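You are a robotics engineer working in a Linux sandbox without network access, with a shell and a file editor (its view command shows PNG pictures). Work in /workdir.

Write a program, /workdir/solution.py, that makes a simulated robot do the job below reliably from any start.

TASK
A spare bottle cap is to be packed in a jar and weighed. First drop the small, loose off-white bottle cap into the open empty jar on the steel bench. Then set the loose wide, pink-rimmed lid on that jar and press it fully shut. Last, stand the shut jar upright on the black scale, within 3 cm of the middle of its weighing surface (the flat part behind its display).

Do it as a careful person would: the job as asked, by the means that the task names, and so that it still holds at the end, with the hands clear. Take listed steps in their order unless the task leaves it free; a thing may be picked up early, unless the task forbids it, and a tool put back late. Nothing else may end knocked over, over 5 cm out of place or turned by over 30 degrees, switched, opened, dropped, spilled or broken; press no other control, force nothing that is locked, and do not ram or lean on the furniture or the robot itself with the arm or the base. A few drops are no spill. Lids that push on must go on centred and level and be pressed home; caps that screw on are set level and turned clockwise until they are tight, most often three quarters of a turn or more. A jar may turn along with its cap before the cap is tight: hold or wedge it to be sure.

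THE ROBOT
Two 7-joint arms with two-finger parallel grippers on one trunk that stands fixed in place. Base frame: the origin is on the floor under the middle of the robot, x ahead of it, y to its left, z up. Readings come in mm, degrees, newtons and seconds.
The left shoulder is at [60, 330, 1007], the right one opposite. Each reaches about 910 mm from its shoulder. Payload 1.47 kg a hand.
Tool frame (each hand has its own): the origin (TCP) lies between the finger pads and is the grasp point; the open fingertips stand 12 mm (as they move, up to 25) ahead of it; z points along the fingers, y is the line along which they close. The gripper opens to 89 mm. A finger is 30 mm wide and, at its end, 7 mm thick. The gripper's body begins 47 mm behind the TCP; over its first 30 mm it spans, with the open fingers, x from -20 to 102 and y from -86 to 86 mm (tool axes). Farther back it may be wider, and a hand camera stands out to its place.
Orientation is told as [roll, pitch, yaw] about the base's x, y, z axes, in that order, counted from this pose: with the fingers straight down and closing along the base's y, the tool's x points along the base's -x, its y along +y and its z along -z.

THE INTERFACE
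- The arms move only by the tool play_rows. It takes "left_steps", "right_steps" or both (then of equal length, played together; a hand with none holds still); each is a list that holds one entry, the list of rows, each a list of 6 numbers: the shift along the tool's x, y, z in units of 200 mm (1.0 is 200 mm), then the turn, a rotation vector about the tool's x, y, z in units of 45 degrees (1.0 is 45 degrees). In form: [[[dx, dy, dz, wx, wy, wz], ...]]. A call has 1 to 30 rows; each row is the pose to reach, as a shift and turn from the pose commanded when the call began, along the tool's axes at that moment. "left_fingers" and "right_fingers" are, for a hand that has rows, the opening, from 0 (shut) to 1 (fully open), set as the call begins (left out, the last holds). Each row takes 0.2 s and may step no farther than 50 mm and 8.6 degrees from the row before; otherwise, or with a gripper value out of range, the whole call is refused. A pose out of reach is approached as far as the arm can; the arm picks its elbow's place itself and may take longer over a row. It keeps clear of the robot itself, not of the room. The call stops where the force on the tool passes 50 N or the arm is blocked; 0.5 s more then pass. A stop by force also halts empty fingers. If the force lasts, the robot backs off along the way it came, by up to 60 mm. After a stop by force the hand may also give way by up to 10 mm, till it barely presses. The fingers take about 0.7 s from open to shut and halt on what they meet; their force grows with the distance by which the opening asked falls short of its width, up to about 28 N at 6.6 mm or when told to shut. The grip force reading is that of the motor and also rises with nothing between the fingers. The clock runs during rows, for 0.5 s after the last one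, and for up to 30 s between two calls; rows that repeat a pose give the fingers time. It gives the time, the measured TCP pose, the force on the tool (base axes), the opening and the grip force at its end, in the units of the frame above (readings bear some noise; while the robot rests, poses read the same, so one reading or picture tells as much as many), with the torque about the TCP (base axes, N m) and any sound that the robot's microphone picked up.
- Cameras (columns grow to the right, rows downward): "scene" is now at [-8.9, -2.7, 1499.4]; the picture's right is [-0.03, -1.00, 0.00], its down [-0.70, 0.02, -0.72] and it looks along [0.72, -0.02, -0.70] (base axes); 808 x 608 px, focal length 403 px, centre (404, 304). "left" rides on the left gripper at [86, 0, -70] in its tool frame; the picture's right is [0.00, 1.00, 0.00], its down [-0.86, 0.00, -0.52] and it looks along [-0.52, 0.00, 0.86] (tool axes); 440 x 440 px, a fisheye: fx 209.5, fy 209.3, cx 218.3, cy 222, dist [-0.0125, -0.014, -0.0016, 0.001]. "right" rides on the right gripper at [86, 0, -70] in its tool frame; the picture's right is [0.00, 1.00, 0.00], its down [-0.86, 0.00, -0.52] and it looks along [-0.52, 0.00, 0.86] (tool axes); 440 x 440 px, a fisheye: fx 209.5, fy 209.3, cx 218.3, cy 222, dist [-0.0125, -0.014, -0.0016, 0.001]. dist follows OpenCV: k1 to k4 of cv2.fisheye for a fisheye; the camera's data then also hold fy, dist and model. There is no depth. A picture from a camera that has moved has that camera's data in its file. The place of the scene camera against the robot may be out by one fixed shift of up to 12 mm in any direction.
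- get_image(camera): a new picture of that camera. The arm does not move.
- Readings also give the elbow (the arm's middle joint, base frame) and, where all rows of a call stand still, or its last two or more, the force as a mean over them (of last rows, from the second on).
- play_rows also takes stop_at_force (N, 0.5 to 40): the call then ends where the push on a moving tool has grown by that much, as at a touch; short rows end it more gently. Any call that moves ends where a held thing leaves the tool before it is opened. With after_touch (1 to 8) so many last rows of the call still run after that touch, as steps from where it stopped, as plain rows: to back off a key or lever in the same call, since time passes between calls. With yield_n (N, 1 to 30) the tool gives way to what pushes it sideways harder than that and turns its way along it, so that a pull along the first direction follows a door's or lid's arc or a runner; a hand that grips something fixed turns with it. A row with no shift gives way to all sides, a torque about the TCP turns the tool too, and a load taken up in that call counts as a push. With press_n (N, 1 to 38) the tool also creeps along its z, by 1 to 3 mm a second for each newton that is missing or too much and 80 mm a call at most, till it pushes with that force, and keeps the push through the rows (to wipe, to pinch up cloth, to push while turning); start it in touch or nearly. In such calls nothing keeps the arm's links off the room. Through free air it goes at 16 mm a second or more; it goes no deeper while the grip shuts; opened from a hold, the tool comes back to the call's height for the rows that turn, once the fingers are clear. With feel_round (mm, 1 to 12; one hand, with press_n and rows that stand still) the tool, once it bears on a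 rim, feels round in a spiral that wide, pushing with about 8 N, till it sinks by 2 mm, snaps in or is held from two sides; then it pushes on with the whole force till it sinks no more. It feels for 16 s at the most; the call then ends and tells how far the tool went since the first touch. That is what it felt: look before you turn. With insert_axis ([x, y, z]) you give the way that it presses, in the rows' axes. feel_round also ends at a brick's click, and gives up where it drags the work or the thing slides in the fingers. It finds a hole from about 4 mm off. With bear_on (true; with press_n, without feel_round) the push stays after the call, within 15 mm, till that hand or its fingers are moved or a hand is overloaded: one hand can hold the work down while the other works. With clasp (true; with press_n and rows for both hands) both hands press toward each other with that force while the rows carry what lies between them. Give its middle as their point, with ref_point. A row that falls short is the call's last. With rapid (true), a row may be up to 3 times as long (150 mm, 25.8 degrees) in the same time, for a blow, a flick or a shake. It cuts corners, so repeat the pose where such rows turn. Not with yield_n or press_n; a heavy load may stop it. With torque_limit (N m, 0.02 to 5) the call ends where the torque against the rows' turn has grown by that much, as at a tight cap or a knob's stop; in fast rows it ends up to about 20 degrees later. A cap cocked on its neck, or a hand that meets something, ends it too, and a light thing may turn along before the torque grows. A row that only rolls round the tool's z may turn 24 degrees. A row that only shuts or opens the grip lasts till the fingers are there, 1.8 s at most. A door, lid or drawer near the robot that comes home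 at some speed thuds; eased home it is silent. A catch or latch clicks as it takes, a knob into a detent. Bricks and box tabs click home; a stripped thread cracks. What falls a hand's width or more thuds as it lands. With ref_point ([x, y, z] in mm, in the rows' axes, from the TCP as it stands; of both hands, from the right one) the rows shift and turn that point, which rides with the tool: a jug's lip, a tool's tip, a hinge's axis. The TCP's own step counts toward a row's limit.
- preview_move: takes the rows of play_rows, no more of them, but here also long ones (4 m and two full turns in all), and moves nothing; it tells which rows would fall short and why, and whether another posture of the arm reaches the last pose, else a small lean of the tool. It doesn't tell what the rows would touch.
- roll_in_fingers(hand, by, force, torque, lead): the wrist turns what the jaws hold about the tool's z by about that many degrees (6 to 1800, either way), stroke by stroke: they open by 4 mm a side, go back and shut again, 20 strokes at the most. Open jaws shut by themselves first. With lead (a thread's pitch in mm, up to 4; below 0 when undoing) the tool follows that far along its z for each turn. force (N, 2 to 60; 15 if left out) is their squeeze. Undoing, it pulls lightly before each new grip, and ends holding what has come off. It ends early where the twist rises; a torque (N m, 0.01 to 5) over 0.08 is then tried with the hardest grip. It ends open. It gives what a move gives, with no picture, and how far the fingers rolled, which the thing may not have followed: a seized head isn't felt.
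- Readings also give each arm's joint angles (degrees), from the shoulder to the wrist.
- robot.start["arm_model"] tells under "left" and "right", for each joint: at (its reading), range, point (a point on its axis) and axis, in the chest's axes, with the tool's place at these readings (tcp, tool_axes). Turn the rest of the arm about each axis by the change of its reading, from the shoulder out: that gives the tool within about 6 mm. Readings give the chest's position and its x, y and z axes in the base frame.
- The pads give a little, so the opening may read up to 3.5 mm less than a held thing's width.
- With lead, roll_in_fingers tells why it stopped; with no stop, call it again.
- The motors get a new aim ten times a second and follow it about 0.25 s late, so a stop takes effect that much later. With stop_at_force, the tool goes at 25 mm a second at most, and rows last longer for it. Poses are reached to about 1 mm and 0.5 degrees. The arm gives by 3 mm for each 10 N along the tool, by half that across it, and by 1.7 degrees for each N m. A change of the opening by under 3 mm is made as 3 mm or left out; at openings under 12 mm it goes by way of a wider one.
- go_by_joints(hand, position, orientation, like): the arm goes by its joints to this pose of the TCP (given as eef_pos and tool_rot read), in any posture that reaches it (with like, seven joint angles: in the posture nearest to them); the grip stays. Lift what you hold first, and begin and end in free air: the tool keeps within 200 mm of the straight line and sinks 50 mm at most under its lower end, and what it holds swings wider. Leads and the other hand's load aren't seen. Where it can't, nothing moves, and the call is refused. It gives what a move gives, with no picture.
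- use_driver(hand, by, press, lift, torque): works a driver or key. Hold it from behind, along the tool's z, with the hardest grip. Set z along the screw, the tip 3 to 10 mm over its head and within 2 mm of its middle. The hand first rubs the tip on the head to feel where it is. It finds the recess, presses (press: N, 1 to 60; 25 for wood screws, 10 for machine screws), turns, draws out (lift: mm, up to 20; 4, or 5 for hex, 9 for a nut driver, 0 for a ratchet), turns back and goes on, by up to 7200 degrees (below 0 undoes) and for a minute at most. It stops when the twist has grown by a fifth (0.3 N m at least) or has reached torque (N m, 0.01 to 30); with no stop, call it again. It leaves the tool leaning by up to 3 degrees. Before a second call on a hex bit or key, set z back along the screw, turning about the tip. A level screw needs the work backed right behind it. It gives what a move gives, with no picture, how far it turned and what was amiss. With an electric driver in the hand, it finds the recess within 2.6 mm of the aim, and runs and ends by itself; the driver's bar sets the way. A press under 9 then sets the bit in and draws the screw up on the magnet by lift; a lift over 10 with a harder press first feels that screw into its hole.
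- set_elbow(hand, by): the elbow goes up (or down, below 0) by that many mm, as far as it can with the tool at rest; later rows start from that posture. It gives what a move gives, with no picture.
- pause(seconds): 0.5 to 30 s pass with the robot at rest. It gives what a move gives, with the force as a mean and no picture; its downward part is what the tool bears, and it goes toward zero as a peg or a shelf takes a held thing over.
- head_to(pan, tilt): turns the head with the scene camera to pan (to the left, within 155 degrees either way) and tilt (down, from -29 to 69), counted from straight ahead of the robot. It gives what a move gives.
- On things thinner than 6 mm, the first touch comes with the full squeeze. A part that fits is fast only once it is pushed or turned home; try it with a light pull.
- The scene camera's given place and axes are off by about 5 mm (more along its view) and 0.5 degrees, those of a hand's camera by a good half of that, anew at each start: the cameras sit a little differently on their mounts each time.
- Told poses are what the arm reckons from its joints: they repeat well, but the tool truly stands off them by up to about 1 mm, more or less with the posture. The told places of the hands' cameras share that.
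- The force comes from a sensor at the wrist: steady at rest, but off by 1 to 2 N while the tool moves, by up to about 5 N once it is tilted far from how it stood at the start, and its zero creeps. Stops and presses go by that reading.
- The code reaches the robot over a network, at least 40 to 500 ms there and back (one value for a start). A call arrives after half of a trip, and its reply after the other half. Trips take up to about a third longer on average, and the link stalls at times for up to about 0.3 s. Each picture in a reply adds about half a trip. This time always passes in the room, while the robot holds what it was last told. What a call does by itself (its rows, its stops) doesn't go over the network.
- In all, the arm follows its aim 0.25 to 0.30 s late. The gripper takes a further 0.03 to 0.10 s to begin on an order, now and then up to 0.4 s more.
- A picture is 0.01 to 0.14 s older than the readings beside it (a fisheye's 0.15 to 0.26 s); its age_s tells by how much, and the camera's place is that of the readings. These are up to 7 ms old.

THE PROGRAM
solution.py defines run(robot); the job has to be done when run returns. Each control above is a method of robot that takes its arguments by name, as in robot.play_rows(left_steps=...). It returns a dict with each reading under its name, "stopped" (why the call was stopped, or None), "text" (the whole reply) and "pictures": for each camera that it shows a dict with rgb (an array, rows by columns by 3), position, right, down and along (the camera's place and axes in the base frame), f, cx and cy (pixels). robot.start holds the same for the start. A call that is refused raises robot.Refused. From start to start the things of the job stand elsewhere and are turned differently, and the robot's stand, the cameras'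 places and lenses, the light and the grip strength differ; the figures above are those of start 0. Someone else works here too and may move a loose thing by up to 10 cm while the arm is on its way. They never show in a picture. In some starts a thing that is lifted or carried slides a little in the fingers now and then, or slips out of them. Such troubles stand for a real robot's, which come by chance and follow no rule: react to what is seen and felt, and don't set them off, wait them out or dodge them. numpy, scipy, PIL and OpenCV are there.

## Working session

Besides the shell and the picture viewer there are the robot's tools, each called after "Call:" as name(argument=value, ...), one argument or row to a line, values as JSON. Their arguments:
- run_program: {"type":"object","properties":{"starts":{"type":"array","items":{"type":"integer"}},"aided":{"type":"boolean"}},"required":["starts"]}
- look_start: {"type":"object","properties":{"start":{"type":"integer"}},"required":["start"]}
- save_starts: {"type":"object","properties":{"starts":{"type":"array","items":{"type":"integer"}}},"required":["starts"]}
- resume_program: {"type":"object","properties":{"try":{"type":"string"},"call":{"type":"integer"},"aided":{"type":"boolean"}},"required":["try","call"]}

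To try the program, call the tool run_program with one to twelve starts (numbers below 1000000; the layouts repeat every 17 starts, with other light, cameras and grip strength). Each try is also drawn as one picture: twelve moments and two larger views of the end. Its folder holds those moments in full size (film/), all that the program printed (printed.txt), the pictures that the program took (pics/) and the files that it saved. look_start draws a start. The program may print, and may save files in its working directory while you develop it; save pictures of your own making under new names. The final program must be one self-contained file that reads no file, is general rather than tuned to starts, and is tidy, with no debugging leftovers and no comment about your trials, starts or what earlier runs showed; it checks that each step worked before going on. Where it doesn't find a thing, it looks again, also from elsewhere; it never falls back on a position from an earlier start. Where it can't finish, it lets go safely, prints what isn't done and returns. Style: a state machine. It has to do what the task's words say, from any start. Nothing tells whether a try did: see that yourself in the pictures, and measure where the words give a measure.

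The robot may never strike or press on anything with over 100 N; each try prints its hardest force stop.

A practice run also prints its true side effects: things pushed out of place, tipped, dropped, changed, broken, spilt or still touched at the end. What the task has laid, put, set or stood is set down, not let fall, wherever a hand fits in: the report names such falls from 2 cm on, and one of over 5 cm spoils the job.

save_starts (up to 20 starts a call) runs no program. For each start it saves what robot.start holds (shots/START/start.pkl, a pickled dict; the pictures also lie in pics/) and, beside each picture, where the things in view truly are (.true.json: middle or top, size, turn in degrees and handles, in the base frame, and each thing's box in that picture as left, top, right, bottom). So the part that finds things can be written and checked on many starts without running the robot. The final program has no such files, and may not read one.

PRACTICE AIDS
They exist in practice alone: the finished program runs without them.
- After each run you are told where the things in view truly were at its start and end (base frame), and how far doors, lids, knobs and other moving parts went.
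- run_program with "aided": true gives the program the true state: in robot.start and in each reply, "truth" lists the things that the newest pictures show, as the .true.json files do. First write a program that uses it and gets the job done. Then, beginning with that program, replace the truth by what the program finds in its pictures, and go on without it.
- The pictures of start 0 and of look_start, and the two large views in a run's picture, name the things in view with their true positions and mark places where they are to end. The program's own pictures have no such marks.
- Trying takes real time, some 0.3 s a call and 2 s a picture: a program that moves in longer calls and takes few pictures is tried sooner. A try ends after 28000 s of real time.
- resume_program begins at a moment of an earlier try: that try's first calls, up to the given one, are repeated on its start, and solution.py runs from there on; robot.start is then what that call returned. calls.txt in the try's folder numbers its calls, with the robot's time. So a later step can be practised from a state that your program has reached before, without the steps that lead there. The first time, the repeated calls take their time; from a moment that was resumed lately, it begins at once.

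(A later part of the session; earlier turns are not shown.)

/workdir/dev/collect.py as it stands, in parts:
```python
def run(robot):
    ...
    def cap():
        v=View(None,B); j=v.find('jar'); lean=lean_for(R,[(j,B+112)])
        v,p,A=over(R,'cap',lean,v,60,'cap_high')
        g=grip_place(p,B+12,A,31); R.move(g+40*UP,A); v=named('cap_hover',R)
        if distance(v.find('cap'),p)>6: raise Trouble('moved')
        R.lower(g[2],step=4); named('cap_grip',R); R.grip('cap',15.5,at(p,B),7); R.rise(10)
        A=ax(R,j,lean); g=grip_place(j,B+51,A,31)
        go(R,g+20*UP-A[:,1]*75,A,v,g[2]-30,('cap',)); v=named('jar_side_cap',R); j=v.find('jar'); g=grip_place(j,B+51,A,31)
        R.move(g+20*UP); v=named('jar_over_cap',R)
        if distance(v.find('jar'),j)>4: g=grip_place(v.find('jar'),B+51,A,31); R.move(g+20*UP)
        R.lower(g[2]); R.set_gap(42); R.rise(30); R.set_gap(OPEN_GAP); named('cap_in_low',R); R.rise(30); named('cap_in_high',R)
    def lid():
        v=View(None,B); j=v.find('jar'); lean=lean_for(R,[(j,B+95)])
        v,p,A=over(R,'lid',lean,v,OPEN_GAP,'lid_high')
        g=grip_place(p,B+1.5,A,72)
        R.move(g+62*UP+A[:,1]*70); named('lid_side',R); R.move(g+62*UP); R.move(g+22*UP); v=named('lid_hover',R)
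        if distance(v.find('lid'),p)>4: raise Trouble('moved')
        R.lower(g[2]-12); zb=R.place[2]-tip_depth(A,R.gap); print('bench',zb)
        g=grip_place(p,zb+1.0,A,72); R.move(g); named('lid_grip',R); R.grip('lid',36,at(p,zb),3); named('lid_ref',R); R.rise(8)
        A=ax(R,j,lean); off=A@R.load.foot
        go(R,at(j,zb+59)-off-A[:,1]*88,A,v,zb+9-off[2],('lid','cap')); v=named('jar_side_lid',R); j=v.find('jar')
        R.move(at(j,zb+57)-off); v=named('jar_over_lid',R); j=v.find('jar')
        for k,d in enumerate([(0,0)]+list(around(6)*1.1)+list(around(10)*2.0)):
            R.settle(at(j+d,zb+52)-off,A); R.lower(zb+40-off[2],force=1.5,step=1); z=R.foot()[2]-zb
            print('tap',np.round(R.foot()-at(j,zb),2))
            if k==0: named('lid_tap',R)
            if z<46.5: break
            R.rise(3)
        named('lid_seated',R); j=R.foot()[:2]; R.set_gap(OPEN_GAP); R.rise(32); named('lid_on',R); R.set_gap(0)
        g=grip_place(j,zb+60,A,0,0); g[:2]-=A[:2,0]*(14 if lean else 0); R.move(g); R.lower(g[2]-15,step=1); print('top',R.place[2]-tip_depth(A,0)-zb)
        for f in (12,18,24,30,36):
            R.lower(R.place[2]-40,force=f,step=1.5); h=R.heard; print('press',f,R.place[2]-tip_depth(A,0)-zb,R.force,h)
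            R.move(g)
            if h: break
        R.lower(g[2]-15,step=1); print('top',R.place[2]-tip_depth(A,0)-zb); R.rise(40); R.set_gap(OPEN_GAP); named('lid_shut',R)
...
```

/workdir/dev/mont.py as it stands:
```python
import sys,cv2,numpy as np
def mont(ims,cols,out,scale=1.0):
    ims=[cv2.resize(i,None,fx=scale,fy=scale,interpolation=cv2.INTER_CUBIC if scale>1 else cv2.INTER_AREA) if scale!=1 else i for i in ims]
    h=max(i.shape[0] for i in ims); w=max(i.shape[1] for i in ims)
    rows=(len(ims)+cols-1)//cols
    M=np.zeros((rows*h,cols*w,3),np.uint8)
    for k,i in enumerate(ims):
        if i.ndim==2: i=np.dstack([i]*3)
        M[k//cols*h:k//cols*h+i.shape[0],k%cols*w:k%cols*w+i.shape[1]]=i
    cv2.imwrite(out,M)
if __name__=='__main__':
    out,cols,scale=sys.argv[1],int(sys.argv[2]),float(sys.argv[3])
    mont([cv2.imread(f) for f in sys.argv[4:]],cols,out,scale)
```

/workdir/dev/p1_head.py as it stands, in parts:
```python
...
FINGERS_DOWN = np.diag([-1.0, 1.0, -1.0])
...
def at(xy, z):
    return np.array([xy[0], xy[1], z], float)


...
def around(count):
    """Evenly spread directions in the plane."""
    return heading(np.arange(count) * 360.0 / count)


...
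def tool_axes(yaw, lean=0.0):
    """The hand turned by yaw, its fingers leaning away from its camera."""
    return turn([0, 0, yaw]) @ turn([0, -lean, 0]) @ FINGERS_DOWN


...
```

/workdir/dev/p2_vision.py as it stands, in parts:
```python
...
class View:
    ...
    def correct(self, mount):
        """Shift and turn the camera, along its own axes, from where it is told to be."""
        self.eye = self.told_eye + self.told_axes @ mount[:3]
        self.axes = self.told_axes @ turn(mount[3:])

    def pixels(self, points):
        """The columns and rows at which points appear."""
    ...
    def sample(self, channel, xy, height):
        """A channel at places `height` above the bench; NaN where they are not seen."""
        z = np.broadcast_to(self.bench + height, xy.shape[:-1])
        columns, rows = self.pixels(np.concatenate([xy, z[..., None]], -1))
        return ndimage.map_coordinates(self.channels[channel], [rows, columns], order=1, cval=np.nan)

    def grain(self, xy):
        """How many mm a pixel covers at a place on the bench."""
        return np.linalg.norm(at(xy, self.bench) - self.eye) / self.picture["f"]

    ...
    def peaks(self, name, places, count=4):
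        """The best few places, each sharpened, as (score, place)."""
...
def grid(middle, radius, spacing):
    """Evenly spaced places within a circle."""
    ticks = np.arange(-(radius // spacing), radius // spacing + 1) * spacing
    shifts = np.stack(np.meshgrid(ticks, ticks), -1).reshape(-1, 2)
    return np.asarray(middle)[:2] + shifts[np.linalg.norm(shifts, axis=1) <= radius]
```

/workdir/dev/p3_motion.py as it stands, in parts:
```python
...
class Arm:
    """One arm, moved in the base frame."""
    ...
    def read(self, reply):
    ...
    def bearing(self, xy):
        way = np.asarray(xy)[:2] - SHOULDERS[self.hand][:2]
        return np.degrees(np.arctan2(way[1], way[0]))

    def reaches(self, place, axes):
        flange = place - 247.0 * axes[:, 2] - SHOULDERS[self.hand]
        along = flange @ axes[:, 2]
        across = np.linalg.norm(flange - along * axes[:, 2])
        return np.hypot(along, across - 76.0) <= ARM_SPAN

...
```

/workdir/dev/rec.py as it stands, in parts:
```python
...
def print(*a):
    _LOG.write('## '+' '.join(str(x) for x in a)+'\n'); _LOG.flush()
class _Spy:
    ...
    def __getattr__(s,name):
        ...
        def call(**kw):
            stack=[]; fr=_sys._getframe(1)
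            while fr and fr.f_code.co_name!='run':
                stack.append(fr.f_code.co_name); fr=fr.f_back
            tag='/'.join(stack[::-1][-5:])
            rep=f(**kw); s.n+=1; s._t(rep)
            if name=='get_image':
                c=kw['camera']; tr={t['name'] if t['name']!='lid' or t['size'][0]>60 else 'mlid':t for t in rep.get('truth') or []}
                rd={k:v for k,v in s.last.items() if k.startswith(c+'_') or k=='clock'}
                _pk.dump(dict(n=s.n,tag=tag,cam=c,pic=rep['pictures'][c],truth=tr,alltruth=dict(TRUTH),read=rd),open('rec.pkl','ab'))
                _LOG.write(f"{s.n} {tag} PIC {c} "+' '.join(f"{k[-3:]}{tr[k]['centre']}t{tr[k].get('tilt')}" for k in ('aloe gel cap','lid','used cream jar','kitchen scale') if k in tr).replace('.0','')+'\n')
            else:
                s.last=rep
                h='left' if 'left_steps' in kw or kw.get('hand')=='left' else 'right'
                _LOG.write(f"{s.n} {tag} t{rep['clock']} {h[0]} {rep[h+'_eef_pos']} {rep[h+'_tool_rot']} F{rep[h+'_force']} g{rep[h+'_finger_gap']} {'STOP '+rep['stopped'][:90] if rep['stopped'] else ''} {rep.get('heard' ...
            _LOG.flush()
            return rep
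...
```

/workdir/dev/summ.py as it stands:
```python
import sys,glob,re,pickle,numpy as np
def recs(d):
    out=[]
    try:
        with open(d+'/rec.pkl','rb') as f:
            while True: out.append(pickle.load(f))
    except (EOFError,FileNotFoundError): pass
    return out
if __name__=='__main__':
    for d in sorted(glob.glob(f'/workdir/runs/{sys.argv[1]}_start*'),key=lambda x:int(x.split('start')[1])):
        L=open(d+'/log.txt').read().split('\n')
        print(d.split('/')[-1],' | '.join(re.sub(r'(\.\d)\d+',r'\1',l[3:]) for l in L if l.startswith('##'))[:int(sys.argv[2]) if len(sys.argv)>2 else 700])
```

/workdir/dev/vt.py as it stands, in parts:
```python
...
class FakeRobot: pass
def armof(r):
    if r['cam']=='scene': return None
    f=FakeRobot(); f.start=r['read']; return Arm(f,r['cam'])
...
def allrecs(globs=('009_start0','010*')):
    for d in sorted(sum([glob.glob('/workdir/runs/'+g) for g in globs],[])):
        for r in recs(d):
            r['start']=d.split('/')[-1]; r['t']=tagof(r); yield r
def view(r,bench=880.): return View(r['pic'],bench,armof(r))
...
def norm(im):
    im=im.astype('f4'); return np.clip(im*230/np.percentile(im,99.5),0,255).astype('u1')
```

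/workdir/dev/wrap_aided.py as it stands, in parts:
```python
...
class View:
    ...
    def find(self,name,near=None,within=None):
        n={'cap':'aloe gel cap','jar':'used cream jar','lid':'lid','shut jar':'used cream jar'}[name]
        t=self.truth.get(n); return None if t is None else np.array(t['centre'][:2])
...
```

```bash
cd /workdir && cat > /tmp/c.py <<'E'
exec(open('/workdir/dev/vt.py').read())
R=list(allrecs())
first={}
for r in R:
    first.setdefault(r['start'],{})
    for k,t in r['alltruth'].items(): first[r['start']].setdefault(k,t)
def trace(v,kind,xy,rad,h,win):
    ways=around(72); off=np.arange(-win-3,win+3.01,0.1)
    ch={'label':CH,'rim':'light'}[kind]
    prof=v.sample(ch,xy+ways[:,None]*(rad+off)[:,None],h)
    sg=max(0.35,0.6*v.grain(xy))/0.1
    if kind=='label': resp=ndimage.gaussian_filter1d(prof if CH=='pink' else -np.exp(prof-np.nanmax(prof,axis=1,keepdims=True)),sg,axis=1,order=1)*sg
    else: resp=-ndimage.gaussian_filter1d(prof,sg,axis=1,order=2)*sg*sg
    resp=resp[:,30:-30]; o=off[30:-30]
    ok=~np.isnan(resp).any(1); i=np.argmax(np.nan_to_num(resp,nan=-9),1); st=resp[np.arange(72),i]
    ok&=(i>0)&(i<len(o)-1)&(st>(0.04 if kind=='label' else 0.012))
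    pts=np.c_[xy+ways*(rad+o[i])[:,None],np.full(72,v.bench+h)][ok]
    return (pts-v.eye)@v.axes
def hit(v,rays,z):
    d=rays@v.axes.T; return v.eye[:2]+d[:,:2]*((z-v.eye[2])/d[:,2])[:,None]
def fit(v,kind,xy,rad,h):
    p=np.r_[xy,h]
    for win in (4,1.5,1.2):
        rays=trace(v,kind,p[:2],rad,p[2],win)
        if len(rays)<30: return None
        f=lambda p:np.linalg.norm(hit(v,rays,v.bench+p[2])-p[:2],axis=1)-rad
        s=optimize.least_squares(f,p,loss='cauchy',f_scale=0.3); p=s.x
    return p,rays,np.median(np.abs(s.fun))
CH=sys.argv[1]
obs=[]
for r in R:
    T={**first[r['start']],**r['alltruth']}
    for kind,name,tags,rad,h in (('label','lid',('cap_high','cap_grip','cap_in_high','lid_high','lid_side','lid_hover','lid_grip'),22.3,7.8),('rim','jar',('jar_side_cap','cap_in_low','cap_in_high','lid_high','lid_side','jar_side_lid'),31.3,49)):
        if r['t'] in tags:
            v=view(r); c=np.array(T['lid' if name=='lid' else 'used cream jar']['centre'][:2])
            xy=v.peaks(name,grid(c,12,1.0),1)[0][1]; o=fit(v,kind,xy,rad,h)
            if o: obs.append(dict(start=r['start'],t=r['t'],kind=kind,v=v,p=o[0],rays=o[1],res=o[2],true=c))
starts=sorted({o['start'] for o in obs})
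for k in ('label','rim'): print(k,'n',np.mean([len(o['rays']) for o in obs if o['kind']==k]),'res',np.median([o['res'] for o in obs if o['kind']==k]))
def resid(x):
    out=[]; lr,lh,rr=x[:3]; P=x[3:].reshape(-1,10)
    for o in obs:
        q=P[starts.index(o['start'])]; o['v'].correct(q[:6])
        if o['kind']=='label': e=np.linalg.norm(hit(o['v'],o['rays'],880+lh)-q[6:8],axis=1)-lr
        else: e=np.linalg.norm(hit(o['v'],o['rays'],929)-q[8:],axis=1)-rr
        out.append(e/0.25/3)
    out.append((P[:,:6]/[3,3,4,.3,.3,.3]).ravel()*0.5)
    return np.concatenate(out)
x0=[22.3,7.8,31.3]
for s in starts: x0+=[0]*6+list([o for o in obs if o['start']==s and o['kind']=='label'][0]['true'])+list([o for o in obs if o['start']==s and o['kind']=='rim'][0]['true'])
s=optimize.least_squares(resid,np.array(x0,float),loss='soft_l1',f_scale=0.5,x_scale='jac'); x=s.x; resid(x)
print('label r,h, rim r',x[:3].round(2))
P=x[3:].reshape(-1,10); np.set_printoptions(suppress=True,precision=2,linewidth=200)
for k,st in enumerate(starts):
    print(st[9:],'mount',P[k,:6],'lid,jar err',P[k,6:]-np.array(x0[3:]).reshape(-1,10)[k,6:])
    line=[]
    for o in obs:
        if o['start']==st:
            rad,z,c=(x[0],880+x[1],P[k,6:8]) if o['kind']=='label' else (x[2],929,P[k,8:])
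            q=optimize.least_squares(lambda p:np.linalg.norm(hit(o['v'],o['rays'],z)-p,axis=1)-rad,c,loss='cauchy',f_scale=0.3).x-c
            line.append(f"{o['kind'][0]}:{o['t'].replace('cap','c').replace('lid','l').replace('jar','j')}({q[0]:.1f},{q[1]:.1f})")
    print('    ',' '.join(line))
pickle.dump((starts,P),open('/tmp/mounts.pkl','wb'))
E
time python3 /tmp/c.py pink
```

```text
label n 70.19047619047619 res 0.09250377508009144
rim n 62.0 res 0.1246187532205223
label r,h, rim r [22.48  7.42 31.12]
0 mount [-3.95  1.47  1.65 -0.09 -0.3   0.24] lid,jar err [-0.83 -3.15  0.41 -3.1 ]
     l:c_high(0.2,-0.1) l:c_grip(0.1,0.2) r:j_side_c(-0.2,-0.5) r:c_in_low(-0.1,0.3) l:c_in_high(0.2,0.0) r:c_in_high(-0.0,-0.1) l:l_high(-0.4,-0.1) r:l_high(-0.3,-0.1) l:l_side(0.1,-0.1) r:l_side(0.1,-0.0) l:l_hover(-0.0,-0.1) l:l_grip(-0.2,0.2) r:j_side_l(0.8,-0.0)
18 mount [ 4.23 -3.47  2.78 -0.08  0.1   0.26] lid,jar err [-0.53  0.53 -1.16 -0.07]
     l:c_high(0.5,-0.1) l:c_grip(0.3,0.1) r:j_side_c(0.2,0.1) r:c_in_low(-0.0,0.0) l:c_in_high(0.2,-0.1) r:c_in_high(0.4,-0.1) l:l_high(-0.9,0.2) r:l_high(-0.8,-0.2) l:l_side(-0.1,-0.0) r:l_side(0.1,-0.0) l:l_hover(-0.2,-0.0) l:l_grip(-0.0,0.1) r:j_side_l(-0.2,0.2)
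19 mount [ 2.53 -3.87 -0.06 -0.28 -0.1  -0.15] lid,jar err [-3.57  1.94 -4.22  1.23]
     l:c_high(0.2,-0.1) l:c_grip(0.3,0.1) r:j_side_c(0.3,-0.0) r:c_in_low(0.0,-0.0) l:c_in_high(0.1,0.2) r:c_in_high(0.2,-0.0) l:l_high(-0.4,-0.3) r:l_high(-0.9,-0.6) l:l_side(0.1,0.2) r:l_side(0.2,0.8) l:l_hover(-0.2,0.0) l:l_grip(-0.1,-0.1) r:j_side_l(-0.2,-0.2)
20 mount [ 5.86  1.65  6.68 -0.01  0.08 -0.54] lid,jar err [ 0.01  1.11 -0.82  1.14]
     l:c_high(-0.3,-0.5) l:c_grip(0.1,0.1) r:j_side_c(-0.2,-0.3) r:c_in_low(-0.2,-0.0) l:c_in_high(0.1,-0.1) r:c_in_high(0.2,-0.1) l:l_high(0.1,0.2) r:l_high(0.2,0.3) l:l_side(-0.2,0.2) r:l_side(0.0,-0.1) l:l_hover(0.2,-0.0) l:l_grip(-0.0,0.0) r:j_side_l(0.1,-0.0)
21 mount [ 1.98 -4.01 -2.98 -0.1   0.01  0.12] lid,jar err [-0.28  1.73 -0.86  1.72]
     l:c_high(-0.4,-0.2) l:c_grip(0.2,0.2) r:j_side_c(-0.3,-0.5) r:c_in_low(-0.2,0.1) l:c_in_high(0.0,0.1) r:c_in_high(0.1,0.0) l:l_high(0.1,-0.2) r:l_high(0.4,0.2) l:l_side(0.1,-0.1) r:l_side(0.1,0.1) l:l_hover(-0.0,-0.0) l:l_grip(-0.0,0.1) r:j_side_l(0.2,0.1)
22 mount [ 0.35  1.39  2.78 -0.47 -0.11 -0.2 ] lid,jar err [ 0.45 -0.08  0.01  0.06]
     l:c_high(-0.2,-0.3) l:c_grip(-0.0,0.2) r:j_side_c(0.1,-0.4) r:c_in_low(0.1,0.3) l:c_in_high(-0.1,0.1) r:c_in_high(-0.1,-0.1) l:l_high(0.2,0.1) r:l_high(0.1,0.4) l:l_side(-0.0,-0.1) r:l_side(-0.1,0.0) l:l_hover(0.1,-0.0) l:l_grip(0.2,0.1) r:j_side_l(-0.1,-0.2)
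23 mount [-0.12 -3.14  7.88 -0.2   0.14 -0.23] lid,jar err [-1.03 -0.79 -1.41 -1.21]
     l:c_high(-0.1,-0.2) l:c_grip(0.1,0.2) r:j_side_c(-0.0,-0.2) r:c_in_low(-0.1,0.1) l:c_in_high(0.1,0.0) r:c_in_high(-0.0,0.0) l:l_high(-0.1,-0.2) r:l_high(-0.2,-0.2) l:l_side(-0.0,0.1) r:l_side(0.2,0.1) l:l_hover(-0.1,-0.0) l:l_grip(0.1,0.1) r:j_side_l(0.1,0.0)
25 mount [ 0.42 -1.46 -3.47  0.04  0.24  0.01] lid,jar err [-0.34  0.19 -1.05 -0.14]
     l:c_high(-0.3,-0.5) l:c_grip(0.3,0.2) r:j_side_c(0.1,-0.1) r:c_in_low(-0.3,0.3) l:c_in_high(0.1,-0.1) r:c_in_high(0.2,-0.1) l:l_high(0.1,0.2) r:l_high(0.1,0.4) l:l_side(-0.1,-0.0) r:l_side(0.1,-0.4) l:l_hover(-0.4,-0.0) l:l_grip(0.2,0.2) r:j_side_l(-0.1,-0.0)
7 mount [ 1.8  -2.14  4.83  0.15  0.31 -0.05] lid,jar err [ 0.28  0.96 -0.45  0.51]
     l:c_high(-0.0,-0.2) l:c_grip(-0.2,0.2) r:j_side_c(0.2,0.0) r:c_in_low(0.0,0.2) l:c_in_high(-0.1,-0.0) r:c_in_high(-0.2,-0.1) l:l_high(0.1,0.0) r:l_high(-0.0,0.0) l:l_side(0.2,0.0) l:l_hover(0.0,0.1) l:l_grip(-0.0,-0.0) r:j_side_l(0.0,-0.1)
real	0m6.488s
user	0m8.633s
sys	0m0.548s
```

```bash
cd /workdir && sed -n '1,/^CH=/p' /tmp/c.py | sed '$d' > /tmp/cl.py && cat > /tmp/d.py <<'E'
exec(open('/tmp/cl.py').read()); CH='pink'
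import re
starts,P=pickle.load(open('/tmp/mounts.pkl','rb')); np.set_printoptions(suppress=True,precision=1,linewidth=200)
for k,st in enumerate(starts):
    jar=P[k,8:]; out=[]; inhand=None
    for r in [x for x in R if x['start']==st and x['t'] in('lid_ref','jar_side_lid','jar_over_lid','lid_tap','lid_seated','lid_on','lid_shut')]:
        v=view(r); v.correct(P[k,:6]); a=armof(r); T=r['alltruth']['lid']['centre']
        o=fit(v,'label',np.array(T[:2])+P[k,6:8]-first[st]['lid']['centre'][:2],22.48,T[2]-880+2.6)
        p=o[0]; loc=a.axes.T@(at(p,880+p[2])-a.place)
        if r['t'] in('lid_ref','jar_side_lid','jar_over_lid','lid_tap','lid_seated'): out.append(f"{r['t'][-4:]}{loc}")
        if r['t']=='lid_tap': inhand=loc
        if r['t'] in('lid_seated','lid_on','lid_shut'): out.append(f"{r['t']}:{p[:2]-jar} h{p[2]:.1f}")
    print(st[9:],'lidyaw',first[st]['lid']['yaw'],'jaryaw',first[st]['used cream jar']['yaw'],' '.join(out))
    L=open('/workdir/runs/'+st+'/log.txt').read().split('\n'); taps=[]
    for l0,l1 in zip(L,L[1:]):
        if l1.startswith('## tap'):
            m=re.findall(r'\[([^\]]*)\]',l0); pos=np.array(eval(m[0])); A=Rotation.from_euler('xyz',eval(m[1]),degrees=True).as_matrix()@FINGERS_DOWN
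            q=pos+A@inhand; taps.append(f"({q[0]-jar[0]:.1f},{q[1]-jar[1]:.1f}|{q[2]-880:.1f})")
    print('     ',' '.join(taps))
E
python3 /tmp/d.py
```

```text
0 lidyaw 180.0 jaryaw -95.0 _ref[ 0.3 -2.3  9.9] _lid[-0.1 -2.8  9.4] _lid[-0.1 -2.2  9.4] _tap[-0.1 -2.7  9.5] ated[-0.1 -2.7  9.5] lid_seated:[0.4 0.7] h52.1 lid_on:[0.3 0.8] h52.0 lid_shut:[1.1 1.1] h50.7
      (0.4,0.7|52.1)
18 lidyaw 180.0 jaryaw -134.0 _ref[ 0.9  1.3 12.5] _lid[ 0.9  1.9 12.3] _lid[ 0.9  1.8 12.2] _tap[ 0.8  1.6 12.5] ated[ 1.1  1.5 11.9] lid_seated:[2.2 1.4] h59.4 lid_on:[6.2 2.2] h49.7 lid_shut:[1.7 0.7] h50.8
      (1.0,2.3|55.8) (1.9,2.1|55.8) (1.1,2.9|55.8) (0.4,3.1|55.9) (-0.7,2.3|55.7) (0.1,1.1|55.9) (1.3,1.2|55.8) (2.5,2.7|55.9) (2.5,3.5|55.7) (1.8,4.5|55.8) (-0.2,4.7|55.8) (-0.4,3.6|55.8) (-1.1,2.1|56.0) (-1.0,1.0|55.7) (0.1,1.0|55.7) (1.4,0.3|55.9) (2.5,1.6|55.8)
19 lidyaw 180.0 jaryaw -109.0 _ref[ 4.2  1.4 11.6] _lid[ 4.3  1.4 11.5] _lid[ 4.   1.6 11.7] _tap[ 4.   1.7 11.6] ated[ 4.1  1.7 11.5] lid_seated:[-0.1 -0.1] h52.1 lid_on:[-0.3 -0.2] h52.2 lid_shut:[-0.4 -0.3] h51.4
      (-0.1,-0.1|52.0)
20 lidyaw 180.0 jaryaw 175.0 _ref[-0.6  1.6 13.7] _lid[-0.6  1.8 13.6] _lid[ 0.1  2.3 13.7] _tap[-0.4  2.2 14. ] ated[-0.5  2.  13.9] lid_seated:[0.2 0.6] h51.9 lid_on:[-0.1  0.3] h51.8 lid_shut:[0.2 0.6] h50.4
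      (-0.0,1.2|56.2) (2.0,1.6|55.9) (1.0,2.7|55.9) (-0.3,2.6|55.9) (-0.3,1.0|56.2) (0.0,0.7|51.7)
21 lidyaw 180.0 jaryaw 53.0 _ref[ 0.6  1.4 11.4] _lid[ 0.5  1.4 11.4] _lid[ 0.9  1.1 11.2] _tap[ 0.7  1.2 11.5] ated[ 0.6  1.2 11.4] lid_seated:[ 0.7 -0.6] h52.0 lid_on:[ 0.6 -0.7] h52.1 lid_shut:[ 0.8 -1. ] h50.8
      (0.7,-0.6|51.9)
22 lidyaw 180.0 jaryaw 116.0 _ref[-0.8  0.2 11.2] _lid[-0.6 -0.  11.6] _lid[-0.9  0.1 12.9] _tap[-0.8  0.3 12.8] ated[-0.8  0.3 12.8] lid_seated:[0.9 0.7] h51.9 lid_on:[1.1 0.7] h51.7 lid_shut:[1.2 0.4] h51.0
      (0.9,0.7|51.9)
23 lidyaw 180.0 jaryaw 127.0 _ref[ 0.3 -0.4 12.4] _lid[ 0.1 -0.5 12.5] _lid[ 0.5 -0.8 12.4] _tap[ 0.3 -0.5 12.5] ated[ 0.3 -0.4 12.5] lid_seated:[1.2 0.1] h51.9 lid_on:[0.9 0.3] h51.9 lid_shut:[1.3 0.7] h50.9
      (1.2,0.1|51.9)
25 lidyaw 180.0 jaryaw 33.0 _ref[-0.1  0.5 11.5] _lid[ 0.5  0.5 11.6] _lid[ 0.6  0.3 11. ] _tap[ 0.5  0.9 11.4] ated[ 0.5  0.9 11.5] lid_seated:[0.4 0.9] h51.6 lid_on:[0.4 0.7] h51.9 lid_shut:[0.8 0.5] h50.5
      (0.4,0.9|51.7)
7 lidyaw 180.0 jaryaw -80.0 _ref[-1.3  1.1 15.3] _lid[-1.2  1.  15.5] _lid[-1.4  1.  15.1] _tap[-1.5  1.  15. ] ated[-1.6  1.2 15. ] lid_seated:[0.7 1.1] h52.2 lid_on:[1.2 1. ] h51.8 lid_shut:[0.8 0.8] h50.4
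      (0.6,0.9|52.2)
```

```bash
cd /workdir && tail -n 6 runs/005_start0/printed.txt | cut -c1-400; cat > /tmp/e.py <<'E'
exec(open('/workdir/dev/vt.py').read())
import json
for s in range(17):
    st=pickle.load(open(f'/workdir/shots/{s}/start.pkl','rb'))
    T={}
    for f in glob.glob(f'/workdir/shots/{s}/pics/*.true.json'):
        j=json.load(open(f)); j=j['things'] if isinstance(j,dict) and 'things' in j else j
        for t in j:
            if t['name']=='lid' and t['size'][0]<60: continue
            T[t['name']]=t
    f=FakeRobot(); f.start=st; A={h:Arm(f,h) for h in('left','right')}
    def lean(a,p,z):
        for l in range(0,40,3):
            if a.reaches(at(p,z),tool_axes(a.bearing(p)+a.side*15,l)): return l
        return 99
    o=[]
    for n,z in (('aloe gel cap',920),('lid',905),('used cream jar',975),('kitchen scale pan',960)):
        if n in T:
            p=np.array((T[n].get('centre') or T[n]['top'])[:2]); o.append(f"{n[-3:]}{p.astype(int)} R{lean(A['right'],p,z)} L{lean(A['left'],p,z)}")
    print(s,' | '.join(o))
print([ (j['range']) for j in st['arm_model']['right']['joints']] if 'joints' in st['arm_model']['right'] else st['arm_model']['right'])
for k,t in T.items(): print(k,t.get('centre') or t.get('top'),t.get('size'),t.get('yaw'))
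E
python3 /tmp/e.py
```

```text
right -> [547.5  -2.8 916.4] got [546.8, -3.6, 909.4] [-0.3, -0.2, 0.1] F [0.1, 0.2, -0.2] T [-0.03, 0.02, 0.0] gap 0.0 gf 22.0 j [164.7, -47.4, -110.2, 90.3, -45.9, 75.3, -119.2] stop None clk 43.7 pics [] 1.2s
     [('lid', [577.0, -84.0, 885.0], 0), ('used', [546.0, -4.0, 905.0], 0)]
right -> [547.5  -2.8 888.4] got [546.8, -3.5, 908.4] [-0.3, -0.1, 0.1] F [0.1, -0.4, 0.4] T [0.03, 0.02, 0.0] gap 0.0 gf 22.6 j [164.7, -47.5, -110.2, 90.3, -46.0, 75.3, -119.1] stop stopped in row 3 (right hand): the force on the tool changed by as much as was asked; the commanded pose now lies on the row's line, as far along as the tool got clk 45.1 pics [] 0.6s
right grip 1 got [546.3, -3.1, 909.6] F [0.4, 0.3, 2.5] gap 16.8 gf 0.0 stop None clk 51.4
right -> [547.5  -2.8 948.4] got [547.5, -3.4, 947.0] [-0.1, -0.3, 0.2] F [0.3, 0.1, -0.3] T [-0.01, 0.03, 0.0] gap 16.8 gf 0.1 j [164.4, -45.9, -107.5, 86.8, -44.4, 79.8, -120.3] stop None clk 53.6 pics [] 1.4s
     [('lid', [577.0, -84.0, 885.0], 0), ('used', [549.0, -3.0, 942.0], 1)]
0 cap[ 570 -252] R0 L21 | lid[ 580 -152] R0 L6 | jar[547  -4] R0 L0 | pan[666 148] R24 L0
1 cap[ 570 -260] R0 L24 | lid[ 580 -160] R0 L6 | jar[585 -23] R0 L0 | pan[666 140] R21 L0
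2 cap[ 570 -289] R0 L30 | lid[ 580 -189] R0 L12 | jar[618 -31] R0 L0 | pan[666 111] R18 L0
3 cap[ 620 -221] R0 L24 | lid[ 630 -121] R0 L9 | jar[631  42] R3 L0 | pan[716 179] R39 L0
4 cap[ 570 -299] R0 L30 | lid[ 580 -199] R0 L12 | jar[622 -97] R0 L9 | pan[666 101] R18 L0
5 cap[ 570 -321] R0 L36 | lid[ 580 -221] R0 L18 | jar[616 -78] R0 L6 | pan[666  79] R15 L0
6 cap[ 620 -243] R0 L30 | lid[ 630 -143] R0 L12 | jar[591 -49] R0 L0 | pan[716 157] R36 L3
7 cap[ 663 -160] R0 L21 | lid[673 -60] R0 L9 | jar[676  37] R12 L3 | pan[759 240] R99 L9
8 cap[ 570 -295] R0 L30 | lid[ 580 -195] R0 L12 | jar[583 -52] R0 L0 | pan[666 105] R18 L0
9 cap[ 570 -255] R0 L21 | lid[ 580 -155] R0 L6 | jar[608 -28] R0 L0 | pan[666 145] R24 L0
10 cap[ 570 -325] R0 L36 | lid[ 580 -225] R0 L18 | jar[615 -69] R0 L3 | pan[666  75] R12 L0
11 cap[ 570 -287] R0 L30 | lid[ 580 -187] R0 L12 | jar[590 -94] R0 L3 | pan[666 113] R18 L0
12 cap[ 520 -210] R0 L6 | lid[ 530 -110] R0 L0 | jar[560  12] R0 L0 | pan[616 190] R21 L0
13 cap[ 571 -160] R0 L6 | lid[581 -60] R0 L0 | jar[613  69] R3 L0 | pan[667 240] R39 L0
14 cap[ 570 -238] R0 L18 | lid[ 580 -138] R0 L3 | jar[628  -9] R0 L0 | pan[666 162] R24 L0
15 cap[ 570 -177] R0 L9 | lid[580 -77] R0 L0 | jar[591  64] R0 L0 | pan[666 223] R36 L0
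16 cap[ 570 -300] R0 L30 | lid[ 580 -200] R0 L12 | jar[633 -87] R0 L9 | pan[666 100] R15 L0
{'at': [93.57, -43.85, -47.21, 95.5, -33.75, 113.53, -139.36], 'range': [[-175.0, 175.0], [-116.0, 118.0], [-175.0, 175.0], [-3.0, 181.0], [-175.0, 175.0], [-95.0, 178.0], [-175.0, 175.0]], 'point': [[60.0, -330.0, 0.0], [60.0, -330.0, 0.0], [72.6, -532.6, 211.3], [109.5, -504.5, 236.0], [355.9, -349.0, 431.9], [355.9, -349.0, 431.9], [413.6, -299.5, 334.9]], 'axis': [[0.0, 0.0, 1.0], [-0.9981, -0.0622, 0.0], [0.0431, -0.6914, 0.7212], [-0.7109, 0.486, 0.5084], [0.6947, 0.5983, 0.3993], [-0.6522, 0.758, -0.0012], [0.0008, -0.0009, -1.0]], 'slides': [False, False, False, False, False, False, False], 'tcp': [413.8, -299.6, 185.1], 'tool_axes': [[-1.0, -0.0012, -0.0008], [-0.0012, 1.0, -0.0009], [0.0008, -0.0009, -1.0]]}
aloe gel cap [570.0, -300.0, 889.0] [31.0, 30.0, 18.0] 180.0
used cream jar [633.0, -87.0, 905.0] [64.0, 64.0, 49.0] 43.0
kitchen scale pan [666.0, 100.0, 898.0] [146.0, 140.0] -90.0
kitchen scale tare button [562.0, 45.0, 899.0] None None
aloe gel flip lid [570.0, -300.0, 902.0] None None
mouthwash bottle [638.0, -410.0, 986.0] [76.0, 76.0, 213.0] -85.0
lid [580.0, -200.0, 885.0] [72.0, 72.0, 10.0] 180.0
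kitchen scale [648.0, 100.0, 889.0] [170.0, 220.0, 18.0] -90.0
shampoo bottle flip lid [770.0, -320.0, 1080.0] None None
shampoo bottle [770.0, -320.0, 977.0] [76.0, 44.0, 195.0] 180.0
```

```bash
cd /workdir && cat > /tmp/b.py <<'E'
exec(open('/workdir/dev/vt.py').read())
R=list(allrecs())
ims=[]
for r in [x for x in R if x['t']=='survey'][1:7]:
    v=view(r); T=r['alltruth']; c=np.array(T['mouthwash bottle']['centre']); u,w=v.pixels(c); u=int(u);w=int(w)
    im=cv2.cvtColor(r['pic']['rgb'],cv2.COLOR_RGB2BGR)
    b=v.channels['blue']; b=b-np.median(b[200:330,300:560])
    ims.append(norm(im[w-100:w+50,u-90:u+50])); ims.append(np.clip(b[w-100:w+50,u-90:u+50]*150+50,0,255).astype('u1'))
mont(ims,6,'/workdir/pics/show.png',2.1)
E
python3 /tmp/b.py
```

```text
(no output)
```

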